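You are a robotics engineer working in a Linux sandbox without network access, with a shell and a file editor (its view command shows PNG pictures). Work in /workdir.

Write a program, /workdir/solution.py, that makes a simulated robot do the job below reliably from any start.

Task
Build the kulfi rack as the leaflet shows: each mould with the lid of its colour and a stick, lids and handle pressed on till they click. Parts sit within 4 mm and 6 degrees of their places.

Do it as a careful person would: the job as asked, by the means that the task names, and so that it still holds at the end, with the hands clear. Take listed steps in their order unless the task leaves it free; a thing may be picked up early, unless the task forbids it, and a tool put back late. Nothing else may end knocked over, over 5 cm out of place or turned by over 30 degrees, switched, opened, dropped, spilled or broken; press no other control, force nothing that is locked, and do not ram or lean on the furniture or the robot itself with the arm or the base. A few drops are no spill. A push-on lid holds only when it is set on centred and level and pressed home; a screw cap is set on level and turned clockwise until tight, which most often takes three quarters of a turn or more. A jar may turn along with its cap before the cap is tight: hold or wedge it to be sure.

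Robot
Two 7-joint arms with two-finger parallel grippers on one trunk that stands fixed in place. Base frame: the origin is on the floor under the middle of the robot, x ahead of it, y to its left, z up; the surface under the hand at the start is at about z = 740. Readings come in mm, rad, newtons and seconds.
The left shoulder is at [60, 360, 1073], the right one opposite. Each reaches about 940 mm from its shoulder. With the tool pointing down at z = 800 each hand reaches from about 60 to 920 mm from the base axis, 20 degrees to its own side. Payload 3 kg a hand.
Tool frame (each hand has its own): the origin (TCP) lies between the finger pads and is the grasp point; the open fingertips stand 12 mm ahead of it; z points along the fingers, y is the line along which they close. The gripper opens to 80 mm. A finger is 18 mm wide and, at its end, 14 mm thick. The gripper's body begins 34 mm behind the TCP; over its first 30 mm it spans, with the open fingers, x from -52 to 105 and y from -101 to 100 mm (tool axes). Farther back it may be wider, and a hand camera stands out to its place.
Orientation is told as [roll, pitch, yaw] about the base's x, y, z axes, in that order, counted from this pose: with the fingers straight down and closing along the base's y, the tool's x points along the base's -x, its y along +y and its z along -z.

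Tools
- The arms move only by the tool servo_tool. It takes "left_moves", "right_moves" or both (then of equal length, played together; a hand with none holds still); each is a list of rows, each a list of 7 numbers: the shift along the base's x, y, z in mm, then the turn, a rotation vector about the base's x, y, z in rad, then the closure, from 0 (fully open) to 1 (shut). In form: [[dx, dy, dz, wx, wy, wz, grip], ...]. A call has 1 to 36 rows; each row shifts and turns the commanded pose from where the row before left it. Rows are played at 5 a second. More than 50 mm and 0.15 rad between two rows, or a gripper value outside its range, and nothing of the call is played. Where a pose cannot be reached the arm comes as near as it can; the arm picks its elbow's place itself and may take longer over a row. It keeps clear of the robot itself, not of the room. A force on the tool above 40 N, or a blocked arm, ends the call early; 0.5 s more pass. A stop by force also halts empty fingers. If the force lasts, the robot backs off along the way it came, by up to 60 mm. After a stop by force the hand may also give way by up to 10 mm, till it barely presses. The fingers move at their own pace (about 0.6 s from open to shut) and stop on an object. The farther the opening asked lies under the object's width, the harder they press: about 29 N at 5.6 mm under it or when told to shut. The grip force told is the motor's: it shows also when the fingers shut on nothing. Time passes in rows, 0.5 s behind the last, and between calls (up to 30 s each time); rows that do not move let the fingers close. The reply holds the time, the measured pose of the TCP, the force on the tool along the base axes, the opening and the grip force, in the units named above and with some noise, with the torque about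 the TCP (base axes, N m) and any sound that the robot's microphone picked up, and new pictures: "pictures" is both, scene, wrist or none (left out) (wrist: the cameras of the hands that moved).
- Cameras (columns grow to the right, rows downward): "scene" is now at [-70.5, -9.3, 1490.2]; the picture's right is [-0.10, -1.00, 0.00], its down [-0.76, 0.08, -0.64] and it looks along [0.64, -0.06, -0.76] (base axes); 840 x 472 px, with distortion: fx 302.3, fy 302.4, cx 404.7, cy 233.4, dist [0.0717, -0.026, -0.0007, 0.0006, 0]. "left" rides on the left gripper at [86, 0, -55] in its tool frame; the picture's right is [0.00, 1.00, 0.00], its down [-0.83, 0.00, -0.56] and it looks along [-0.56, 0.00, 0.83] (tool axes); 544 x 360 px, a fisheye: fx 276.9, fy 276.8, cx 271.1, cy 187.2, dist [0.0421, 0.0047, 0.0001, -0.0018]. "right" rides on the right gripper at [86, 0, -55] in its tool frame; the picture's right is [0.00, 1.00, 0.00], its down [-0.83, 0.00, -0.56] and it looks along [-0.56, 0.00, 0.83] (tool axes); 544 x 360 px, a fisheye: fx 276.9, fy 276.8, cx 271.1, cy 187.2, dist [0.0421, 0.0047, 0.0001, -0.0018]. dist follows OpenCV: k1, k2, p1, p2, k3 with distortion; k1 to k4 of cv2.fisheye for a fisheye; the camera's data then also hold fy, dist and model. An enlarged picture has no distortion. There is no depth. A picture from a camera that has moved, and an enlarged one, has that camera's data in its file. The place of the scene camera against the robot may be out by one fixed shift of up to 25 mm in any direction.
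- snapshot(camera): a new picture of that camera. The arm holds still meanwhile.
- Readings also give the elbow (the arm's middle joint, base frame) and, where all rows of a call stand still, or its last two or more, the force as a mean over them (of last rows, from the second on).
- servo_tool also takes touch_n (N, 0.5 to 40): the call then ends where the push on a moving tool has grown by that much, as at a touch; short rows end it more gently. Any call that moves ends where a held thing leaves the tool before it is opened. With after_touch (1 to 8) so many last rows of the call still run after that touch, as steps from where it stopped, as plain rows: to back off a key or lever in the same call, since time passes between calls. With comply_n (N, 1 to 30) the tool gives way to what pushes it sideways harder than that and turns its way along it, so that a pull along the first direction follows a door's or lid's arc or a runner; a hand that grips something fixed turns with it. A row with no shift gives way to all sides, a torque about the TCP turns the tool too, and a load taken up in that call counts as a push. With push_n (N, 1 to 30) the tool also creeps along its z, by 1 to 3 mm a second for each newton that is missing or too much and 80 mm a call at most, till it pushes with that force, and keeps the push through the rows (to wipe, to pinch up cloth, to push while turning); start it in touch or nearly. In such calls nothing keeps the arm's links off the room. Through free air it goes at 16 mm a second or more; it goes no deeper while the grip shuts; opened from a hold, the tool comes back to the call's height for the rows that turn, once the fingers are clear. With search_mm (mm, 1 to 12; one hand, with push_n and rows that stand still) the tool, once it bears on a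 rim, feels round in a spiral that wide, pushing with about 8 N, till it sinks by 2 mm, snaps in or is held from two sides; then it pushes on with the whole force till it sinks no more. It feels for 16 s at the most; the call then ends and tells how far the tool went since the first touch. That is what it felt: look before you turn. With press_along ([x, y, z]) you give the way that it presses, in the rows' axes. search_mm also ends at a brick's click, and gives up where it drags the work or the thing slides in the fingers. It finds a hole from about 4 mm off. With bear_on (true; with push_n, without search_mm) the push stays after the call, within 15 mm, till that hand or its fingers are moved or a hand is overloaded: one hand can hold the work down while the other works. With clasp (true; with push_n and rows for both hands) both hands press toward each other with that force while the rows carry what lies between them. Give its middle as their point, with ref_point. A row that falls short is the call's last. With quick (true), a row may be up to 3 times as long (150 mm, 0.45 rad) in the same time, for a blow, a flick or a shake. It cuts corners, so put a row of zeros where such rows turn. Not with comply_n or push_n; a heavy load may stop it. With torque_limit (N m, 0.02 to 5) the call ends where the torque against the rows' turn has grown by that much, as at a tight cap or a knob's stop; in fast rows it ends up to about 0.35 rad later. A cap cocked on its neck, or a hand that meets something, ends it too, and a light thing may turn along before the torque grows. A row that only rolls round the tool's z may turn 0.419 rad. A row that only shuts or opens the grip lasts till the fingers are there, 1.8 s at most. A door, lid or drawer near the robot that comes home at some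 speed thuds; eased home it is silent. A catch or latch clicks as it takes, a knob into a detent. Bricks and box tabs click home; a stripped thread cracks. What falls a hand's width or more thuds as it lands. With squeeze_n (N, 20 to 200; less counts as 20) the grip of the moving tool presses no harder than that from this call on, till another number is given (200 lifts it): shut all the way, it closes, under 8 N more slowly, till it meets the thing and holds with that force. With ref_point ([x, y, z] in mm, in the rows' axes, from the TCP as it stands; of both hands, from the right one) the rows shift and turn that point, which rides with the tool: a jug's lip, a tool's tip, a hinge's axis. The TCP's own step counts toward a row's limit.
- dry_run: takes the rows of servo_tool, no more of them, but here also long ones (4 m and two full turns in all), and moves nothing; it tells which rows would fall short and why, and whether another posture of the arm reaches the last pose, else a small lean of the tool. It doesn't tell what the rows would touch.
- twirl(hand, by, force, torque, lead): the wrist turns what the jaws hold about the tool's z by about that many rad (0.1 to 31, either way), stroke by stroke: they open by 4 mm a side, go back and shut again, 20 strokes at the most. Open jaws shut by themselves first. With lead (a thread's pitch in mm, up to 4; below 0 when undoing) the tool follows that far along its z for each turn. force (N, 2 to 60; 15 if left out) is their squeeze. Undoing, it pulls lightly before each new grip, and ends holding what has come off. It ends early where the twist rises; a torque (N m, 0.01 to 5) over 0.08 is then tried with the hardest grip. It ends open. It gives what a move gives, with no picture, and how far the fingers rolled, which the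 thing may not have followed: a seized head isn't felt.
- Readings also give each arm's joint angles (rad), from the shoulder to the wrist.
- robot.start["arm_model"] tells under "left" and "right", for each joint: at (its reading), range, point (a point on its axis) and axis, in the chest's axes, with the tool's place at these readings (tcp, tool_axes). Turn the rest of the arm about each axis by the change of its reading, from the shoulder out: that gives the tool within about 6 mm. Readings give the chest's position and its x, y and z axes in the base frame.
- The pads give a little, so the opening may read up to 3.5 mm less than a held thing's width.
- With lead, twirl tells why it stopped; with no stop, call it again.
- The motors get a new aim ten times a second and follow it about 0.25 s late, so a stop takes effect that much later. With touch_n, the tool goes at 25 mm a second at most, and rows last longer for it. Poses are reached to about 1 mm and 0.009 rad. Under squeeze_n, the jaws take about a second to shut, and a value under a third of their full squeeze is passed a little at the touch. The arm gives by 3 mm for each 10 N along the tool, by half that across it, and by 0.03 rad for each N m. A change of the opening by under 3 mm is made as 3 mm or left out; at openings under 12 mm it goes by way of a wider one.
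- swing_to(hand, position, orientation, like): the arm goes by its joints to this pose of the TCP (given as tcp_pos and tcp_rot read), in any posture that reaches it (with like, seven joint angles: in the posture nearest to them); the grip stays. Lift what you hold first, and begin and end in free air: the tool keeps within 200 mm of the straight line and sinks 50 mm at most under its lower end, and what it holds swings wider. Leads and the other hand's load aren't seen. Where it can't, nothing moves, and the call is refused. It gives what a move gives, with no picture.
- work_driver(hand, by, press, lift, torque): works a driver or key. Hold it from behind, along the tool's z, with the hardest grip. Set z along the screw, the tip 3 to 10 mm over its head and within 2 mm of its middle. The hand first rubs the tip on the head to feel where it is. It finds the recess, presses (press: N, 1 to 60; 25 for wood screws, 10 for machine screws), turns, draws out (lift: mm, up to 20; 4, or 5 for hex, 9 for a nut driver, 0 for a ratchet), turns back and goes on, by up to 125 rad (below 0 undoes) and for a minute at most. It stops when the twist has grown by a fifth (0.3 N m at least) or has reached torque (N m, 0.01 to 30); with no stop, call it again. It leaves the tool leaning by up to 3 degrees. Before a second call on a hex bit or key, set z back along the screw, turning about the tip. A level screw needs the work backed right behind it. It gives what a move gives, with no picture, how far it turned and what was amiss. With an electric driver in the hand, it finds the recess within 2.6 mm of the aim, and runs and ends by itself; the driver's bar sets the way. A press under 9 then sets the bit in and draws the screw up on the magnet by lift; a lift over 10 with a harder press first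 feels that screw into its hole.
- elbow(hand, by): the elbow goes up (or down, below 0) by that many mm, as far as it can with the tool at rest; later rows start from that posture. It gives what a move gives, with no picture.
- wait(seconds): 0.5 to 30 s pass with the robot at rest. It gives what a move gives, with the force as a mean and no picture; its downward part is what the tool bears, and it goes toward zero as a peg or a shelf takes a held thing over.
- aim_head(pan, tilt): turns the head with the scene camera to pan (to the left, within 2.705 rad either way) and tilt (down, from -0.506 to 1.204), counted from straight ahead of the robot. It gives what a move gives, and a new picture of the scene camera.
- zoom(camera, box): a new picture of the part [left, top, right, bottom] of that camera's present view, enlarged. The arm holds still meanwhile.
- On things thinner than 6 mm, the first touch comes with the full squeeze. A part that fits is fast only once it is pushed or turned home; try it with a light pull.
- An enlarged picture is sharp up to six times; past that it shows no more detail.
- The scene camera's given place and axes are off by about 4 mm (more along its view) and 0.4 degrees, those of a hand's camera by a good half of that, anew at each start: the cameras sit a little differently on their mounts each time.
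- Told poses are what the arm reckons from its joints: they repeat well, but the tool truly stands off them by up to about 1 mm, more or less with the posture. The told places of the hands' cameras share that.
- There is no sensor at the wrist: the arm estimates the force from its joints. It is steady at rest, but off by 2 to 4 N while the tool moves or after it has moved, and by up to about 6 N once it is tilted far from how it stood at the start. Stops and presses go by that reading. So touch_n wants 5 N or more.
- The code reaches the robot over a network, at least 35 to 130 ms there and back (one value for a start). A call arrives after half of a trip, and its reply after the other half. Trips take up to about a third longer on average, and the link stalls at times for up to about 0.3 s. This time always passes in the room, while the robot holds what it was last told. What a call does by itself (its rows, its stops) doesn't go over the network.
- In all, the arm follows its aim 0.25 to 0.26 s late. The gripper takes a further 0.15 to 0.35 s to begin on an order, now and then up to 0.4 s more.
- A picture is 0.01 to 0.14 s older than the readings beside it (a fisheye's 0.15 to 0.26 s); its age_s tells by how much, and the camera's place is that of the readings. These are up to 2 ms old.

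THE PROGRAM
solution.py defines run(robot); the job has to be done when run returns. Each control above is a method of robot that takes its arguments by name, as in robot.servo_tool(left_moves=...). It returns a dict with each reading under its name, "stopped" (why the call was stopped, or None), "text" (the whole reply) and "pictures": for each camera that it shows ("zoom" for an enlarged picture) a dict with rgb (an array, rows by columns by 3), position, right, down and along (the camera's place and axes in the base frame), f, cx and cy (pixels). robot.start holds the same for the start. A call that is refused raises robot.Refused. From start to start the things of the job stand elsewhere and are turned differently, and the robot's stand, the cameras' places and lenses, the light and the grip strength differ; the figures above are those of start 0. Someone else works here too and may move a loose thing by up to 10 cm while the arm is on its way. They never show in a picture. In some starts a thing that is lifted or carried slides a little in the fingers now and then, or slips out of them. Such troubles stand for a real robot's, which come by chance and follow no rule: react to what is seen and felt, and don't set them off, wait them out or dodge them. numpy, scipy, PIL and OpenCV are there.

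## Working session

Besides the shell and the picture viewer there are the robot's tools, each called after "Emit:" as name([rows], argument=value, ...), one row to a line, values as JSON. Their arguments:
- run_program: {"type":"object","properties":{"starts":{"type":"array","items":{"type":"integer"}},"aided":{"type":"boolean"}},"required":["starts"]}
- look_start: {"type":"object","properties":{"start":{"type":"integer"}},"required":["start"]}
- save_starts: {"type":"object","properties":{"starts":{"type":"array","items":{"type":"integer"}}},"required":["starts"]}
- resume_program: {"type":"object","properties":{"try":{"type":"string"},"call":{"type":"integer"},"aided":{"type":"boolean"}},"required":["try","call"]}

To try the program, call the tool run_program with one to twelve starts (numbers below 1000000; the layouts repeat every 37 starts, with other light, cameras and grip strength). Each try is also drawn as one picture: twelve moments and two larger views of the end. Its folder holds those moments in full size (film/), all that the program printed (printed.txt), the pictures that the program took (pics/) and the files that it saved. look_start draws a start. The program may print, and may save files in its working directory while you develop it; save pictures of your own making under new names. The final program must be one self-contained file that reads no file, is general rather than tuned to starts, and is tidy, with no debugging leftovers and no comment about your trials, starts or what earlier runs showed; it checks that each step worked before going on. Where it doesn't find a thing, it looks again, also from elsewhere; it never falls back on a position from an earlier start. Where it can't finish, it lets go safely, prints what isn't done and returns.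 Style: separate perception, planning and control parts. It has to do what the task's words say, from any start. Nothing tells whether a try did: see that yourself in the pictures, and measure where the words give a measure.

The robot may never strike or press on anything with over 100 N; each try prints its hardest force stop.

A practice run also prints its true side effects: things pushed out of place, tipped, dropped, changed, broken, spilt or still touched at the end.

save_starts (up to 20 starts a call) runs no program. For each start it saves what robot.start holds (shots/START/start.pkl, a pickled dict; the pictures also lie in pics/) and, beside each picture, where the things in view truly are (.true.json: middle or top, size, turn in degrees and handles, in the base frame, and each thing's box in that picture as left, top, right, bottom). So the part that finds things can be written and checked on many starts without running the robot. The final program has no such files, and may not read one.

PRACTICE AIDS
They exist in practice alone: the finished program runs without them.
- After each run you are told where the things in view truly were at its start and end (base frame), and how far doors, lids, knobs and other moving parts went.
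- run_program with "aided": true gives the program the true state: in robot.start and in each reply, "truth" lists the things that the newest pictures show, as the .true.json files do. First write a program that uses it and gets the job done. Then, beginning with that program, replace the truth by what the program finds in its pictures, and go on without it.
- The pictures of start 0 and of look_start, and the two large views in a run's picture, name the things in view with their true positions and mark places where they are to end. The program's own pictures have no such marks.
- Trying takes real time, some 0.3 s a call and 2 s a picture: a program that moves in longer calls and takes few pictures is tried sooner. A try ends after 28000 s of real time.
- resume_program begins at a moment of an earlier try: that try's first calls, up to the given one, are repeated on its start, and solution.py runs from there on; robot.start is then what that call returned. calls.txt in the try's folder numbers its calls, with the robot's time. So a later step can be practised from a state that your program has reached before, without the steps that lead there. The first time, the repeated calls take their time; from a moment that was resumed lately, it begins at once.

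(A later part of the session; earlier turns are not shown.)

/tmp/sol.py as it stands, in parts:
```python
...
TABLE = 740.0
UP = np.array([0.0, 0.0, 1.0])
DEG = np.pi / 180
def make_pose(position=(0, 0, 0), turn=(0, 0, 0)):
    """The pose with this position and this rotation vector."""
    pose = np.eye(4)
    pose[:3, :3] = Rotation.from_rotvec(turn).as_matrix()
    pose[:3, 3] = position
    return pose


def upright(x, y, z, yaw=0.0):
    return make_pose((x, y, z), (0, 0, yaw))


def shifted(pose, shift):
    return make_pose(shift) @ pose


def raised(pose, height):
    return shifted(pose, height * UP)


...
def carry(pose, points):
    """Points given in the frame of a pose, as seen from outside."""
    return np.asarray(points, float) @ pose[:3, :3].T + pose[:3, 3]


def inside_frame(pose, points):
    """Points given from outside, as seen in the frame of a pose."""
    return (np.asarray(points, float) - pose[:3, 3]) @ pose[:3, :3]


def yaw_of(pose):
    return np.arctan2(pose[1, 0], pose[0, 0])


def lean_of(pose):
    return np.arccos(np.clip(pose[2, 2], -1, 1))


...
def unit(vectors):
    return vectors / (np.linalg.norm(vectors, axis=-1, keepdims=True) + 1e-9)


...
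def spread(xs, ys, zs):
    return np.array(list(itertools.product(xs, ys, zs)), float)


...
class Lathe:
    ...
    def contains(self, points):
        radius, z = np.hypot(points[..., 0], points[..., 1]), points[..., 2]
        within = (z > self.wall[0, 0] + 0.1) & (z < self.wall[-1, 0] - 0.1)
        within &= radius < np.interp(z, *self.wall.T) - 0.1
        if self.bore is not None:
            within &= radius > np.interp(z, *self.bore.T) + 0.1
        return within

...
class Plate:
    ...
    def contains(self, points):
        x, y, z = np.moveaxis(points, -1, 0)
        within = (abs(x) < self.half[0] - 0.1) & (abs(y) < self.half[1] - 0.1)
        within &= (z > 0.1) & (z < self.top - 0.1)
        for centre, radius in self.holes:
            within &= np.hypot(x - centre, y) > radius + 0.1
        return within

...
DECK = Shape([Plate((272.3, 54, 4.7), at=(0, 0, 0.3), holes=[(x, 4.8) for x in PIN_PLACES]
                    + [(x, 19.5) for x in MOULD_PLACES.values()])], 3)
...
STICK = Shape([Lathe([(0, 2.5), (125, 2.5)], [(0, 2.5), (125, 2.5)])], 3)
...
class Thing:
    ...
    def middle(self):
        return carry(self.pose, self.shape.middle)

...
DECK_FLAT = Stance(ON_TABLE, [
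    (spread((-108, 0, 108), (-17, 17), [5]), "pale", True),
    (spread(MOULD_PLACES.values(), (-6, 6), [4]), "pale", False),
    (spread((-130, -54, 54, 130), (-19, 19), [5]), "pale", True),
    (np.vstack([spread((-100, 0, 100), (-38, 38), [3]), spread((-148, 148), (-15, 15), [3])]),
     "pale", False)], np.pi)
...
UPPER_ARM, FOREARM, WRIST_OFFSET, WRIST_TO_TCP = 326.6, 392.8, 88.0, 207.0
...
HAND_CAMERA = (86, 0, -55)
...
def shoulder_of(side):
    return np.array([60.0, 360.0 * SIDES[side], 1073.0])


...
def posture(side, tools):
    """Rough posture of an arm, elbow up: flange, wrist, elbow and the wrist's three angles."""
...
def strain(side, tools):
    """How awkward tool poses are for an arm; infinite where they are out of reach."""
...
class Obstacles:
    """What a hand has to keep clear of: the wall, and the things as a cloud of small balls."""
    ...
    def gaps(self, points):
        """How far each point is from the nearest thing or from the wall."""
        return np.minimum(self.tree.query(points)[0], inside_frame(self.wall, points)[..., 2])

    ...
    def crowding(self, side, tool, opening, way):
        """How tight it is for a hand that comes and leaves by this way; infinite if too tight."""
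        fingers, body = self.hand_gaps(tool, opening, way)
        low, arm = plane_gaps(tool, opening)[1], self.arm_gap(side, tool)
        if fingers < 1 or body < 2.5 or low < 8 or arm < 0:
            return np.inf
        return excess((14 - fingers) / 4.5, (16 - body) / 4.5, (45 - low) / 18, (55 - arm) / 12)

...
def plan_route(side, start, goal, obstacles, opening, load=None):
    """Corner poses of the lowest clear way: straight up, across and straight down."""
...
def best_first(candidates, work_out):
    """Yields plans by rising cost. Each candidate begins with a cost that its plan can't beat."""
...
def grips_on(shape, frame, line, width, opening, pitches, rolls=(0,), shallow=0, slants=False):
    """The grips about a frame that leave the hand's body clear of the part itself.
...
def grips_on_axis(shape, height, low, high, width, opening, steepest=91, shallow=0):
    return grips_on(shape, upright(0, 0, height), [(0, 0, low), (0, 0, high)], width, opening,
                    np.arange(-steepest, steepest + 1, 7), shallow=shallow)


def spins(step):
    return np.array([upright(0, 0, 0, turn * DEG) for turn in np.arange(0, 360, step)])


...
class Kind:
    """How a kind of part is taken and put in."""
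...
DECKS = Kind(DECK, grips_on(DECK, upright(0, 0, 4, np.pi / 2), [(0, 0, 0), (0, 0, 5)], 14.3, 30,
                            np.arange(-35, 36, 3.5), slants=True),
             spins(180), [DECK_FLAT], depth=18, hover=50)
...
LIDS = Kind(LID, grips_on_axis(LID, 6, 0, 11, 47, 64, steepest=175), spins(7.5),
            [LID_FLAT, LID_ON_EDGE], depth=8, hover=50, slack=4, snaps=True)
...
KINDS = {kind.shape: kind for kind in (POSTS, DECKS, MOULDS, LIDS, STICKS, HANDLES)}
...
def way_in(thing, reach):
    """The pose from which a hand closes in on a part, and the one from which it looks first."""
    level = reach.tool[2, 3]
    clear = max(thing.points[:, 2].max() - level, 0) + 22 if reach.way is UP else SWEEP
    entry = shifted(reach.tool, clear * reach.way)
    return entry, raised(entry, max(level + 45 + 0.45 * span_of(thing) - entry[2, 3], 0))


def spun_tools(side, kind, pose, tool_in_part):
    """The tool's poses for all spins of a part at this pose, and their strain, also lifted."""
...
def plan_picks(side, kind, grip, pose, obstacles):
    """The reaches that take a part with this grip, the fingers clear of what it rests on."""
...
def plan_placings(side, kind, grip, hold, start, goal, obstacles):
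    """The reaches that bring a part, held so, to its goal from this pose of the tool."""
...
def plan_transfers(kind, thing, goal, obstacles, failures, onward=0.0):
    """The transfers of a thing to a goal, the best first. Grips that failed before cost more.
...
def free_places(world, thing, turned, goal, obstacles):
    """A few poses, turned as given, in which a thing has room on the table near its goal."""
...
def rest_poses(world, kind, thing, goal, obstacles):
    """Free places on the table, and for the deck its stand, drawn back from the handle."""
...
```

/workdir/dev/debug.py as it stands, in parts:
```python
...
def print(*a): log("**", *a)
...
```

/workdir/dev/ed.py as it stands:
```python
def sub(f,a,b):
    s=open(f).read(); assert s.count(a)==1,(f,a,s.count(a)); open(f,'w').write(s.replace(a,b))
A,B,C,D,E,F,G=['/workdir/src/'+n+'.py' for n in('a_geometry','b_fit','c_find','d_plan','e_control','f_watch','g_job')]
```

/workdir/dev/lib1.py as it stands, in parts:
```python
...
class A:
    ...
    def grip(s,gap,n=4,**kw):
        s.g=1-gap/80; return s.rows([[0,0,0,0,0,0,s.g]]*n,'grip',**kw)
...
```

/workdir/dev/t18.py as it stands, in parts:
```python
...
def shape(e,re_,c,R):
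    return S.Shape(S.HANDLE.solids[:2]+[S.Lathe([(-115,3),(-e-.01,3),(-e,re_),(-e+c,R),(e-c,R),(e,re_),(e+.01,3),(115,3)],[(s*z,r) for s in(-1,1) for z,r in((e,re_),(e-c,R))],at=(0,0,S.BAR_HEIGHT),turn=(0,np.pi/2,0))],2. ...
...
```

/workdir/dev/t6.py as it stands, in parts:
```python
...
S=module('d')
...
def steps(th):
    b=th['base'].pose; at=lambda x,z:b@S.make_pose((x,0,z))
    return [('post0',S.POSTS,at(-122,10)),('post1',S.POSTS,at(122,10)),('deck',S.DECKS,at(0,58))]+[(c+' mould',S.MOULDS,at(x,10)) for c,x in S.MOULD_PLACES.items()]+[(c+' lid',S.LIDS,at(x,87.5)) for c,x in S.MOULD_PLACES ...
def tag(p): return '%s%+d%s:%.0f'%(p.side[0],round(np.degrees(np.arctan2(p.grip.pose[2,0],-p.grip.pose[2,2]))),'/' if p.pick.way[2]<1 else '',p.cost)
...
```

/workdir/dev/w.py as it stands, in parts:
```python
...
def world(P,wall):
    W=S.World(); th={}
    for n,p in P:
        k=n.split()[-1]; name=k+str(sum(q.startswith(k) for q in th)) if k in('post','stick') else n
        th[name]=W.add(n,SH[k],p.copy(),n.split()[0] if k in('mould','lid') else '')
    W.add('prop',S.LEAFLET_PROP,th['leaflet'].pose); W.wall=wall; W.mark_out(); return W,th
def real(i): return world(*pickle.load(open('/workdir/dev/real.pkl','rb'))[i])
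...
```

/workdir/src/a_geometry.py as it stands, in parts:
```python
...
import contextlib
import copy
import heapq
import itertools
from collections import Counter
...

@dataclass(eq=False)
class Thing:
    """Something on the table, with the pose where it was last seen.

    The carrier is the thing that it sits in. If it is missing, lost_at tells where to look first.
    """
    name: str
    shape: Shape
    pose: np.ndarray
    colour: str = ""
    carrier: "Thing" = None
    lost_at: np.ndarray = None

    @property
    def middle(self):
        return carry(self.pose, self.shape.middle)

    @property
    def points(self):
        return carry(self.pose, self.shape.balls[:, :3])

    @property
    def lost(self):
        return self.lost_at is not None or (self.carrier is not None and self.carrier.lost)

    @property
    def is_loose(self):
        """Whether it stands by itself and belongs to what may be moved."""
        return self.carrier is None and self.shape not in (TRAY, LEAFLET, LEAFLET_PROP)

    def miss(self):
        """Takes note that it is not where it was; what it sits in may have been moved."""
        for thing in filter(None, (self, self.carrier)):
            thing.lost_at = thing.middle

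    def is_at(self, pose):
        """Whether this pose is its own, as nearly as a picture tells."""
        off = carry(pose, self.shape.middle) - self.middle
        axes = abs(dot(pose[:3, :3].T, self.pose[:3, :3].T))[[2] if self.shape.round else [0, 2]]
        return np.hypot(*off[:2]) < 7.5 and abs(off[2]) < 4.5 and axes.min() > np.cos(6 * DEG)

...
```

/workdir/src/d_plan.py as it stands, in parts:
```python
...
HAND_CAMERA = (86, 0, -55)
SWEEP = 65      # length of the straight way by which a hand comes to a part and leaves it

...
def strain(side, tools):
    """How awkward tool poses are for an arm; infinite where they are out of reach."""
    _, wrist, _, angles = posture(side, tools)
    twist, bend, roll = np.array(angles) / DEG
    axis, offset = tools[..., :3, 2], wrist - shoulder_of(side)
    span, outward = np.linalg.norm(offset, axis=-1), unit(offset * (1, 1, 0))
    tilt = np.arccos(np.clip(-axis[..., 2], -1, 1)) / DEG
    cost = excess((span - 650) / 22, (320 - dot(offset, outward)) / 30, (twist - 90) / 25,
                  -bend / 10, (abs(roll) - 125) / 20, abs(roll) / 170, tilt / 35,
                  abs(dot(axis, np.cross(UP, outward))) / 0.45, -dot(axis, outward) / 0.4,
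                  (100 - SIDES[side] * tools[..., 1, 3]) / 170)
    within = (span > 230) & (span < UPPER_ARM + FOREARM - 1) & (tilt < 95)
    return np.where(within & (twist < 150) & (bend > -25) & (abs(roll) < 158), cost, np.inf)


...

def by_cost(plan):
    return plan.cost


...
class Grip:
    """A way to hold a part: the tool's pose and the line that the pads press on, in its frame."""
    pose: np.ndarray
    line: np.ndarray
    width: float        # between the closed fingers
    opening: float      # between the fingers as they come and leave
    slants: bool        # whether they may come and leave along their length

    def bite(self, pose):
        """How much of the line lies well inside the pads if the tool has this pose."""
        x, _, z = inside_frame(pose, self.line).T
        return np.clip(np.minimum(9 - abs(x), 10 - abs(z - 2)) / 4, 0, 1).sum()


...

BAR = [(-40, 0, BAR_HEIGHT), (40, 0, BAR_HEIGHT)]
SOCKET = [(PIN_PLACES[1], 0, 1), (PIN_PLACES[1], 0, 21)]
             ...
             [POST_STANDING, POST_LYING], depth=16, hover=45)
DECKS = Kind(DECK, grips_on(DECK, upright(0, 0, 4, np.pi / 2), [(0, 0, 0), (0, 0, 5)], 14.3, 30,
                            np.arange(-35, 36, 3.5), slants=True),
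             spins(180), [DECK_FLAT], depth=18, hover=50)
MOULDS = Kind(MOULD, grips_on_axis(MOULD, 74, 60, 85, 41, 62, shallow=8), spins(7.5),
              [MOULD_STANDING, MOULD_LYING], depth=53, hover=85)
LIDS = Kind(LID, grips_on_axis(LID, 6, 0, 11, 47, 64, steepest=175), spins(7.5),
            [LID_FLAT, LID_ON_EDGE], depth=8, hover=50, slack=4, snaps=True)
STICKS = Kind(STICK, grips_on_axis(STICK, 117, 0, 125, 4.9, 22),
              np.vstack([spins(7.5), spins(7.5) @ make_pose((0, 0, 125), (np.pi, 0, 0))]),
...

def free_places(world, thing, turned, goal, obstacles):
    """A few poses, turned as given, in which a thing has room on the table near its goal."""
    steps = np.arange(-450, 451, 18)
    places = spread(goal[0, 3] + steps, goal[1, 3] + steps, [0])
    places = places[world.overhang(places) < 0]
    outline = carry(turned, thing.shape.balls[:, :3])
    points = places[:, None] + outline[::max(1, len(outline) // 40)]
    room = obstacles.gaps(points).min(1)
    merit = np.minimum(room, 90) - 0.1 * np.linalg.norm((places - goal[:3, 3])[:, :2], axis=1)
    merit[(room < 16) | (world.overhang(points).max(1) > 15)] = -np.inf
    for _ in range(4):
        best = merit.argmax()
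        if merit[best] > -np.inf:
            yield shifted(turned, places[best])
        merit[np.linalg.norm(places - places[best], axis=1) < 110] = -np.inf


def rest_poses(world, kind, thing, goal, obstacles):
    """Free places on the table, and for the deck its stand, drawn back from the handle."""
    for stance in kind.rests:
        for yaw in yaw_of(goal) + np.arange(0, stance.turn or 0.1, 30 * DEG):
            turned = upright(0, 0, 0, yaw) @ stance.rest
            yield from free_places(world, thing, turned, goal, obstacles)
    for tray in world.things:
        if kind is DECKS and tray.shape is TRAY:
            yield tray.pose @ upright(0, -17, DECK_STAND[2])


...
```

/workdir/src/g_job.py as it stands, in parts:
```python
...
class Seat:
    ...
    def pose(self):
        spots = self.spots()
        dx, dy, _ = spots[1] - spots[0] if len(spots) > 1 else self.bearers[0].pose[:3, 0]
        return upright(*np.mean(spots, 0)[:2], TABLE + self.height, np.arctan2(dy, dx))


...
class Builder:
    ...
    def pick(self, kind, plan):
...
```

```bash
cd /workdir/dev; cat > t31.py <<'E'
from w import *
from scipy.spatial.transform import Rotation as R
W,th=real(35); st=steps(th)
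for n,k,g in st[:2]: th[n].pose=g
t=th['deck']; t.pose=th['tray'].pose@S.upright(0,-17,20); obs=S.Obstacles(W,t); goal=st[2][2]
e=lambda T:np.r_[T[:3,3],np.degrees(R.from_matrix((T@S.FINGERS_DOWN)[:3,:3]).as_euler('xyz'))].round()
for p in itertools.islice(S.plan_transfers(S.DECKS,t,goal,obs,Counter()),6):
    print(tag(p),e(p.pick.tool),p.pick.cost,e(p.place.tool),p.place.cost)
    for q in S.plan_placings(p.side,S.DECKS,p.grip,p.hold,p.pick.tool,goal,obs): print('   ',e(q.tool),q.cost)
    entry,look=S.way_in(t,p.pick)
    print('   route',[e(x) for x in S.plan_route(p.side,entry,S.raised(p.place.tool,50),obs,30,S.replace(t,pose=p.hold))])
E
python3 t31.py
```

```text
r+35:47 [346. 337. 766.   0.  35. 179.] 23.232345142735966 [ 529.  344.  804.   -0.   35. -164.] 23.46133585152082
    [ 529.  344.  804.   -0.   35. -164.] 23.46133585152082
   route [array([346., 337., 893.,   0.,  35., 179.]), array([ 529.,  344.,  893.,   -0.,   35., -164.]), array([ 529.,  344.,  854.,   -0.,   35., -164.])]
```

```bash
cd /workdir/dev; python3 - <<'E'
from ed import *
sub(D,'''    _, wrist, _, angles = posture(side, tools)
    twist''','''    flange, wrist, _, angles = posture(side, tools)
    twist''')
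sub(D,'''    within = (span > 230) & (span < UPPER_ARM + FOREARM - 1) & (tilt < 95)
''','''    within = (span > 230) & (span < UPPER_ARM + FOREARM - 1) & (tilt < 95)
    within &= np.linalg.norm(flange - shoulder_of(side) * (1, -1, 1), axis=-1) > 190
''')
E
cat > t31.py <<'E'
from w import *
from scipy.spatial.transform import Rotation as R
e=lambda T:np.r_[T[:3,3],np.degrees(R.from_matrix((T@S.FINGERS_DOWN)[:3,:3]).as_euler('xyz'))].round()
extra=[g for x in (-54,54) for g in S.grips_on(S.DECK,S.upright(x,0,4,np.pi/2),[(x,0,0),(x,0,5)],14.3,30,np.arange(-35,36,3.5),slants=True)]
S.DECKS.grips+=extra
for i in (35,1):
  for rest in (0,1):
    W,th=real(i); st=steps(th)
    for n,k,g in st[:2]: th[n].pose=g
    t=th['deck']
    if rest: t.pose=th['tray'].pose@S.upright(0,-17,20)
    obs=S.Obstacles(W,t); goal=st[2][2]
    for p in itertools.islice(S.plan_transfers(S.DECKS,t,goal,obs,Counter()),3):
        print(i,rest,tag(p),p.grip.pose[0,3],e(p.pick.tool),'%.0f'%p.pick.cost,e(p.place.tool),'%.0f'%p.place.cost)
E
python3 t31.py
```

```text
35 0 r-14/:36 54.0 [361. 283. 764.   0. -14.  -2.] 21 [544. 292. 802.   0. -14.  16.] 16
35 0 r-21/:37 54.0 [361. 283. 764.   0. -21.  -2.] 18 [544. 292. 802.   0. -21.  16.] 19
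35 1 r-10:27 54.0 [344. 283. 764.  -0. -10.  -1.] 13 [544. 292. 802.   0. -11.  16.] 14
35 1 r-14:28 54.0 [344. 283. 764.  -0. -14.  -1.] 12 [544. 292. 802.   0. -14.  16.] 16
35 1 r-7:30 54.0 [344. 283. 764.   0.  -7.  -1.] 14 [544. 292. 802.   0.  -7.  16.] 15
1 0 l-21/:18 -54.0 [625. 186. 766.   0. -21. -48.] 10 [622. -21. 804.  -0. -21. 135.] 8
1 0 l-18/:19 -54.0 [625. 186. 764.  -0. -17. -48.] 13 [622. -21. 802.  -0. -17. 135.] 7
1 0 l-24:20 -54.0 [625. 186. 766.   0. -24. -48.] 10 [622. -21. 804.  -0. -24. 135.] 10
1 1 l-10:12 -54.0 [613. 199. 764.   0. -10. -47.] 6 [622. -21. 802.  -0. -10. 135.] 6
1 1 l-14:13 -54.0 [613. 199. 764.   0. -14. -47.] 7 [622. -21. 802.  -0. -14. 135.] 6
1 1 l-7:14 -54.0 [613. 199. 764.   0.  -7. -47.] 8 [622. -21. 802.  -0.  -7. 135.] 6
```

```bash
cd /workdir; cp -r src dev/src_v26; cd dev; python3 - <<'E'
from ed import *
sub(A,"import copy\n","import copy\nimport functools\n")
sub(D,'''    slants: bool        # whether they may come and leave along their length
''','''    slants: bool        # whether they may come and leave along their length
    cost: float = 0.0
''')
sub(D,'''DECKS = Kind(DECK, grips_on(DECK, upright(0, 0, 4, np.pi / 2), [(0, 0, 0), (0, 0, 5)], 14.3, 30,
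                            np.arange(-35, 36, 3.5), slants=True),
             spins(180), [DECK_FLAT], depth=18, hover=50)
''','''DECKS = Kind(
    DECK,
    [replace(grip, cost=abs(x) / 3) for x in (0, -54, 54)
     for grip in grips_on(DECK, upright(x, 0, 4, np.pi / 2), [(x, 0, 0), (x, 0, 5)], 14.3, 30,
                          np.arange(-35, 36, 3.5), slants=True)],
    spins(180), [DECK_FLAT], depth=18, hover=50)
''')
s=open(D).read(); a=s.index("@dataclass\nclass Transfer:"); b=s.index("def free_places(")
s=s[:a]+'''@dataclass
class Transfer:
    """A way to take a thing, and to bring it to a goal: its seat, or a place to put it aside."""
    cost: float
    thing: Thing
    side: str
    grip: Grip
    pick: Reach
    goal: np.ndarray = None
    place: Reach = None
    aside: bool = False

    @property
    def hold(self):
        return np.linalg.inv(self.pick.tool) @ self.thing.pose @ self.pick.spin


class Pickup:
    """Plans what can be done with a thing where it is. Grips that failed before cost more."""

    def __init__(self, thing, obstacles, failures):
        self.thing, self.kind = thing, KINDS[thing.shape]
        self.obstacles, self.failures = obstacles, failures
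        self.taking = functools.cache(self._taking)
        self.options = [(grip.cost + self.least_strain(side, grip, thing.pose), side, grip)
                        for side in SIDES for grip in self.kind.grips]

    def least_strain(self, side, grip, pose):
        return spun_tools(side, self.kind, pose, grip.pose)[0].min()

    def _taking(self, side, grip):
        pick = next(plan_picks(side, self.kind, grip, self.thing.pose, self.obstacles), None)
        more = grip.cost + 8 * self.failures[self.thing, side, grip]
        return pick and Transfer(pick.cost + more, self.thing, side, grip, pick)

    def takings(self):
        """The ways to take the thing, with no goal yet, the best first."""
        return best_first(self.options, lambda _, side, grip: self.taking(side, grip))

    def transfers(self, goal, onward=0.0):
        """The transfers to a goal, the best first. A mere rest has the cost of going onward."""
        def work_out(_, side, grip):
            plan = self.taking(side, grip)
            place = plan and next(plan_placings(side, self.kind, grip, plan.hold, plan.pick.tool,
                                                goal, self.obstacles), None)
            return place and replace(plan, cost=onward + plan.cost + place.cost, goal=goal,
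                                     place=place, aside=onward > 0)

        return best_first([(onward + cost + self.least_strain(side, grip, goal), side, grip)
                           for cost, side, grip in self.options if cost < np.inf], work_out)

    def detours(self, world, goal):
        """The transfers to rests from which the goal can be reached, the best first."""
        rests = []
        for pose in rest_poses(world, self.thing, goal, self.obstacles) * any(self.takings()):
            onward = Pickup(replace(self.thing, pose=pose), self.obstacles, Counter())
            rests += [(plan.cost + 15, pose) for plan in first(1, onward.transfers(goal))]
        rests.sort(key=lambda rest: rest[0])
        return heapq.merge(*[self.transfers(pose, cost) for cost, pose in rests[:24]], key=by_cost)


'''+s[b:]
a=s.index("def rest_poses(")
s=s[:a]+'''def rest_poses(world, thing, goal, obstacles):
    """Poses in which a thing can be put aside on the table."""
    return [pose for stance in KINDS[thing.shape].rests
            for yaw in yaw_of(goal) + np.arange(0, stance.turn or 0.1, 30 * DEG)
            for pose in free_places(world, thing, upright(0, 0, 0, yaw) @ stance.rest, goal,
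                                    obstacles)]


def plan_handovers(giver, taker, hold):
    """Poses of both tools in which an overturned lid passes from one hand to the other.

    Each comes with the taker's grip. The fingers of the two hands close across each other.
    """
    tips = np.array([make_pose(MEETING, (SIDES[giver] * tip * DEG, 0, 0))
                     for tip in range(70, 111, 10)])
    lids = (tips[:, None] @ spins(15)).reshape(-1, 4, 4)
    gives, closing = lids @ np.linalg.inv(hold), np.arctan2(hold[1, 1], hold[1, 0])
    options = []
    for grip, turn in itertools.product(LIDS.grips, (0, np.pi)):
        if grip.pose[2, 2] < -np.cos(20 * DEG):
            takes = lids @ upright(0, 0, 0, closing + turn) @ grip.pose
            costs = strain(giver, gives) + strain(taker, takes)
            options += zip(costs, gives, takes, itertools.repeat(grip))
    options.sort(key=lambda option: option[0])
    return [option[1:] for option in options if option[0] < np.inf]


# ======================================================================================
# Planning: raking a part out of a tight place, with a stick
# ======================================================================================

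CELL = 2.5          # of the maps of the table
RUN_UP = 12         # how far from a part the rake comes down
RAKE_LEANS = [make_pose(turn=lean * DEG * np.array([np.cos(a), np.sin(a), 0]))
              for lean in (0, 15, 28, 40) for a in np.arange(0, 360 if lean else 1, 45) * DEG]


def discs_of(thing):
    """A round part as seen from above: the centres and the radii of a row of discs."""
    wall = thing.shape.solids[0].wall
    radius, length = wall[:, 1].max(), wall[-1, 0]
    if abs(thing.pose[2, 2]) > 0.7:
        return thing.middle[None], np.array([radius])
    levels = np.linspace(0.7 * radius, length - 0.7 * radius, 11)
    return carry(thing.pose, spread([0], [0], levels)), np.interp(levels, *wall.T)


class Floor:
    """Maps of the table round a part: what stops it, and how far it is to a roomy place."""

    def __init__(self, world, thing):
        steps = CELL * np.arange(-160, 161)
        self.corner = thing.middle[:2] + steps[0]
        places = spread(steps, steps, [0]).reshape(len(steps), -1, 3) + thing.middle * (1, 1, 0)
        others, balls = world.others(thing), thing.balls()
        self.level = max((balls[:, 2] - balls[:, 3]).min(), TABLE)
        to_wall, overhang = inside_frame(world.wall, places)[..., 2], world.overhang(places)
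        taken = (to_wall < 0) | (overhang > 60)
        for other, level in itertools.product(others, np.linspace(self.level + 2.5,
                                                                  balls[:, 2].max(), 3)):
            taken |= other.contains(places + level * UP)
        self.clearance = CELL * (ndimage.distance_transform_edt(~taken) - 0.5
                                 - (ndimage.distance_transform_edt(taken) - 1) * taken)

        points = np.vstack([other.points for other in others])
        room = cKDTree(points[points[:, 2] > TABLE + 40, :2]).query(places[..., :2])[0]
        room = np.min([room, to_wall, 50 - overhang, self.clearance + 75], axis=0)
        span = np.min([np.linalg.norm((places - shoulder_of(side))[..., :2], axis=-1)
                       for side in SIDES], axis=0)
        self.distance = 4 * np.maximum(125 - room, 0) + 2 * np.maximum(span - 680, 0)
        toll = 10 * CELL * (self.clearance < discs_of(thing)[1].min() - 3)
        lengths = CELL * np.hypot(*np.mgrid[-1:2, -1:2])
        for _ in steps[::2]:
            nearby = ndimage.grey_erosion(self.distance, structure=-lengths)
            self.distance = np.minimum(self.distance, nearby + toll)

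    def read(self, chart, points):
        cells = np.moveaxis(points[..., :2] - self.corner, -1, 0) / CELL
        return ndimage.map_coordinates(chart, cells, order=1, mode="nearest")


@dataclass
class Stroke:
    """A push on a part: where the rake meets it, which way and how far, and how it moves the part.

    The rake's pose is that of its tip, set down before the run-up.
    """
    cost: float
    contact: np.ndarray
    way: np.ndarray
    length: float
    motion: np.ndarray
    rake: np.ndarray = None


def pushes_on(thing):
    """Points at which to push a round part, each with the inward normal there."""
    centres, radii = discs_of(thing)
    if len(centres) == 1:
        return [(centres[0] - radii[0] * way, way) for way in spins(15)[:, :3, 0]]
    ends = carry(thing.pose, spread([0], [0], thing.shape.solids[0].wall[[0, -1], 0]))
    along = unit((ends[1] - ends[0]) * (1, 1, 0))
    return [(ends[0], along), (ends[1], -along)] + [
        (centres[n] - radii[n] * way, way)
        for n in (1, 5, 9) for way in (np.cross(UP, along), np.cross(along, UP))]


def follow_push(floor, thing, contact, normal, skew):
    """The best stroke that pushes a part so. The part swings about the rake and along walls."""
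    centres, radii = discs_of(thing)
    way = carry(upright(0, 0, 0, skew), normal)
    lever = (contact - centres.mean(0)) * (1, 1, 0)
    inertia = lever @ lever + centres[:, :2].var(0).sum() + radii.mean() ** 2 / 2
    least = np.minimum(radii - 2, floor.read(floor.clearance, centres) - 0.5)
    least[least < radii - 7] = -np.inf
    before, turn, strokes = floor.read(floor.distance, centres).mean(), 0.0, []
    for length in range(5, 91, 5):
        if floor.read(floor.clearance, contact[None] + (length - 2.5) * way) < 2:
            break
        turn += 5 * np.cross(carry(upright(0, 0, 0, turn), lever), way)[2] / inertia
        for swing in np.array([0, 1, -1, 2, -2, 3.5, -3.5, 5, -5]) * DEG:
            motion = upright(*(contact + length * way), turn + swing) @ make_pose(-contact)
            if all(floor.read(floor.clearance, carry(motion, centres)) > least):
                break
        else:
            break
        turn += swing
        if abs(skew - turn) > 35 * DEG:
            break
        gain = before - floor.read(floor.distance, carry(motion, centres)).mean()
        cost = 0.15 * length + 25 * abs(skew) + 15 * abs(turn) - gain
        strokes.append(Stroke(cost, contact, way, length, motion))
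    return min(strokes, key=by_cost, default=None)


def tip_of(hold):
    """The pose of a held stick's far end in the tool's frame, with z along the stick."""
    return hold if hold[2, 2] < 0 else hold @ make_pose((0, 0, 125), (np.pi, 0, 0))


def plan_raking(side, hold, stroke, floor, obstacles, blockers):
    """Yields the stroke with poses of the rake that keep it and the hand clear, the best first."""
    def work_out(cost, rake):
        for length in (0, stroke.length / 2, stroke.length + RUN_UP):
            tool = shifted(rake, length * stroke.way) @ to_tool
            cost += obstacles.crowding(side, tool, STICK_WIDTH, UP) / 3
            if cost == np.inf:
                return None
        sight_line = np.linspace(carry(rake @ to_tool, HAND_CAMERA) + 20 * UP, stroke.contact, 60)
        cost += 12 * any(thing.contains(sight_line).any() for thing in blockers)
        return replace(stroke, cost=stroke.cost + cost, rake=rake)

    to_tool, candidates = np.linalg.inv(tip_of(hold)), []
    height, run = stroke.contact[2] - floor.level, np.arange(0, stroke.length + RUN_UP, 4)
    sweep = np.vstack([run[:, None] * stroke.way, spread([0], [0], range(0, 160, 8)),
                       spread([0], [0], range(0, 160, 8)) + run[-1] * stroke.way])
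    for lean in RAKE_LEANS:
        slope = lean[:3, 2] / lean[2, 2]
        tip = stroke.contact - height * slope - (RUN_UP + height * abs(slope @ stroke.way)) * stroke.way
        shaft = carry(shifted(lean, tip), spread([0], [0], range(16, 110, 6)))
        if (floor.read(floor.clearance, tip + run[:, None] * stroke.way).min() > 2
                and obstacles.gaps(shaft[:, None] + sweep).min() > 6):
            rakes = shifted(lean, tip) @ spins(15)
            strains = [strain(side, shifted(rakes, shift) @ to_tool)
                       for shift in (0 * UP, 120 * UP, run[-1] * stroke.way)]
            candidates += zip(np.max(strains, axis=0) + (lean_of(lean) / 0.25) ** 2, rakes)
    return best_first(candidates, work_out)


def plan_strokes(world, thing, side, rake):
    """Yields the strokes that take a part nearer to a roomy place, the best first.

    The rake is a stick, posed in the frame of the tool that holds it.
    """
    floor = Floor(world, thing)
    obstacles, blockers = Obstacles(world, thing, rake), world.blockers(thing, rake)
    strokes = [follow_push(floor, thing, contact, normal, skew * DEG)
               for contact, normal in pushes_on(thing) for skew in (-20, -10, 0, 10, 20)]
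    return best_first(
        [(stroke.cost, stroke) for stroke in strokes if stroke and stroke.cost < 0],
        lambda _, stroke: next(plan_raking(side, rake.pose, stroke, floor, obstacles, blockers),
                               None))
'''
open(D,'w').write(s)
sub(D,'''def by_cost(plan):''','''def first(count, plans):
    return itertools.islice(plans, count)


def by_cost(plan):''')
sub(D,'''SWEEP = 65 ''','''MEETING = (470, 0, 1150)    # where one hand gives a part to the other
SWEEP = 65 ''')
sub(D,'''BAR = [(-40''','''STICK_WIDTH = 4.9
BAR = [(-40''')
sub(D,"grips_on_axis(STICK, 117, 0, 125, 4.9, 22)","grips_on_axis(STICK, 117, 0, 125, STICK_WIDTH, 22)")
E
grep -n "first\b" ../src/*.py | grep -v '"""\|#' | head -30
```

```text
../src/a_geometry.py:83:def dot(first, second):
../src/a_geometry.py:84:    return (first * second).sum(-1)
../src/a_geometry.py:250:    The carrier is the thing that it sits in. If it is missing, lost_at tells where to look first.
../src/b_fit.py:286:    first = sightings[0][1]
../src/b_fit.py:290:                upright(first[0, 3] + p[6], first[1, 3] + p[7], level, yaw_of(first) + p[8]))
../src/d_plan.py:166:def first(count, plans):
../src/d_plan.py:174:def best_first(candidates, work_out):
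../src/d_plan.py:214:    return best_first([(cost + sides[side] + strain(side, tool), side, tool)
../src/d_plan.py:357:    return best_first(zip(*spun_tools(side, kind, pose, grip.pose), kind.spins), work_out)
../src/d_plan.py:369:    return best_first(zip(costs, tools, kind.spins), work_out)
../src/d_plan.py:409:        return best_first(self.options, lambda _, side, grip: self.taking(side, grip))
../src/d_plan.py:420:        return best_first([(onward + cost + self.least_strain(side, grip, goal), side, grip)
../src/d_plan.py:428:            rests += [(plan.cost + 15, pose) for plan in first(1, onward.transfers(goal))]
../src/d_plan.py:616:    return best_first(candidates, work_out)
../src/d_plan.py:628:    return best_first(
../src/e_control.py:67:    first hold is what it was as the part was taken. Among the parts, the hand has a way out: a
../src/e_control.py:109:        for first in range(0, len(poses), ROWS_PER_CALL):
../src/e_control.py:110:            chunk = poses[first:first + ROWS_PER_CALL]
../src/g_job.py:12:    It lies on its supports (the base or other seats), that far along the first and at that height.
```

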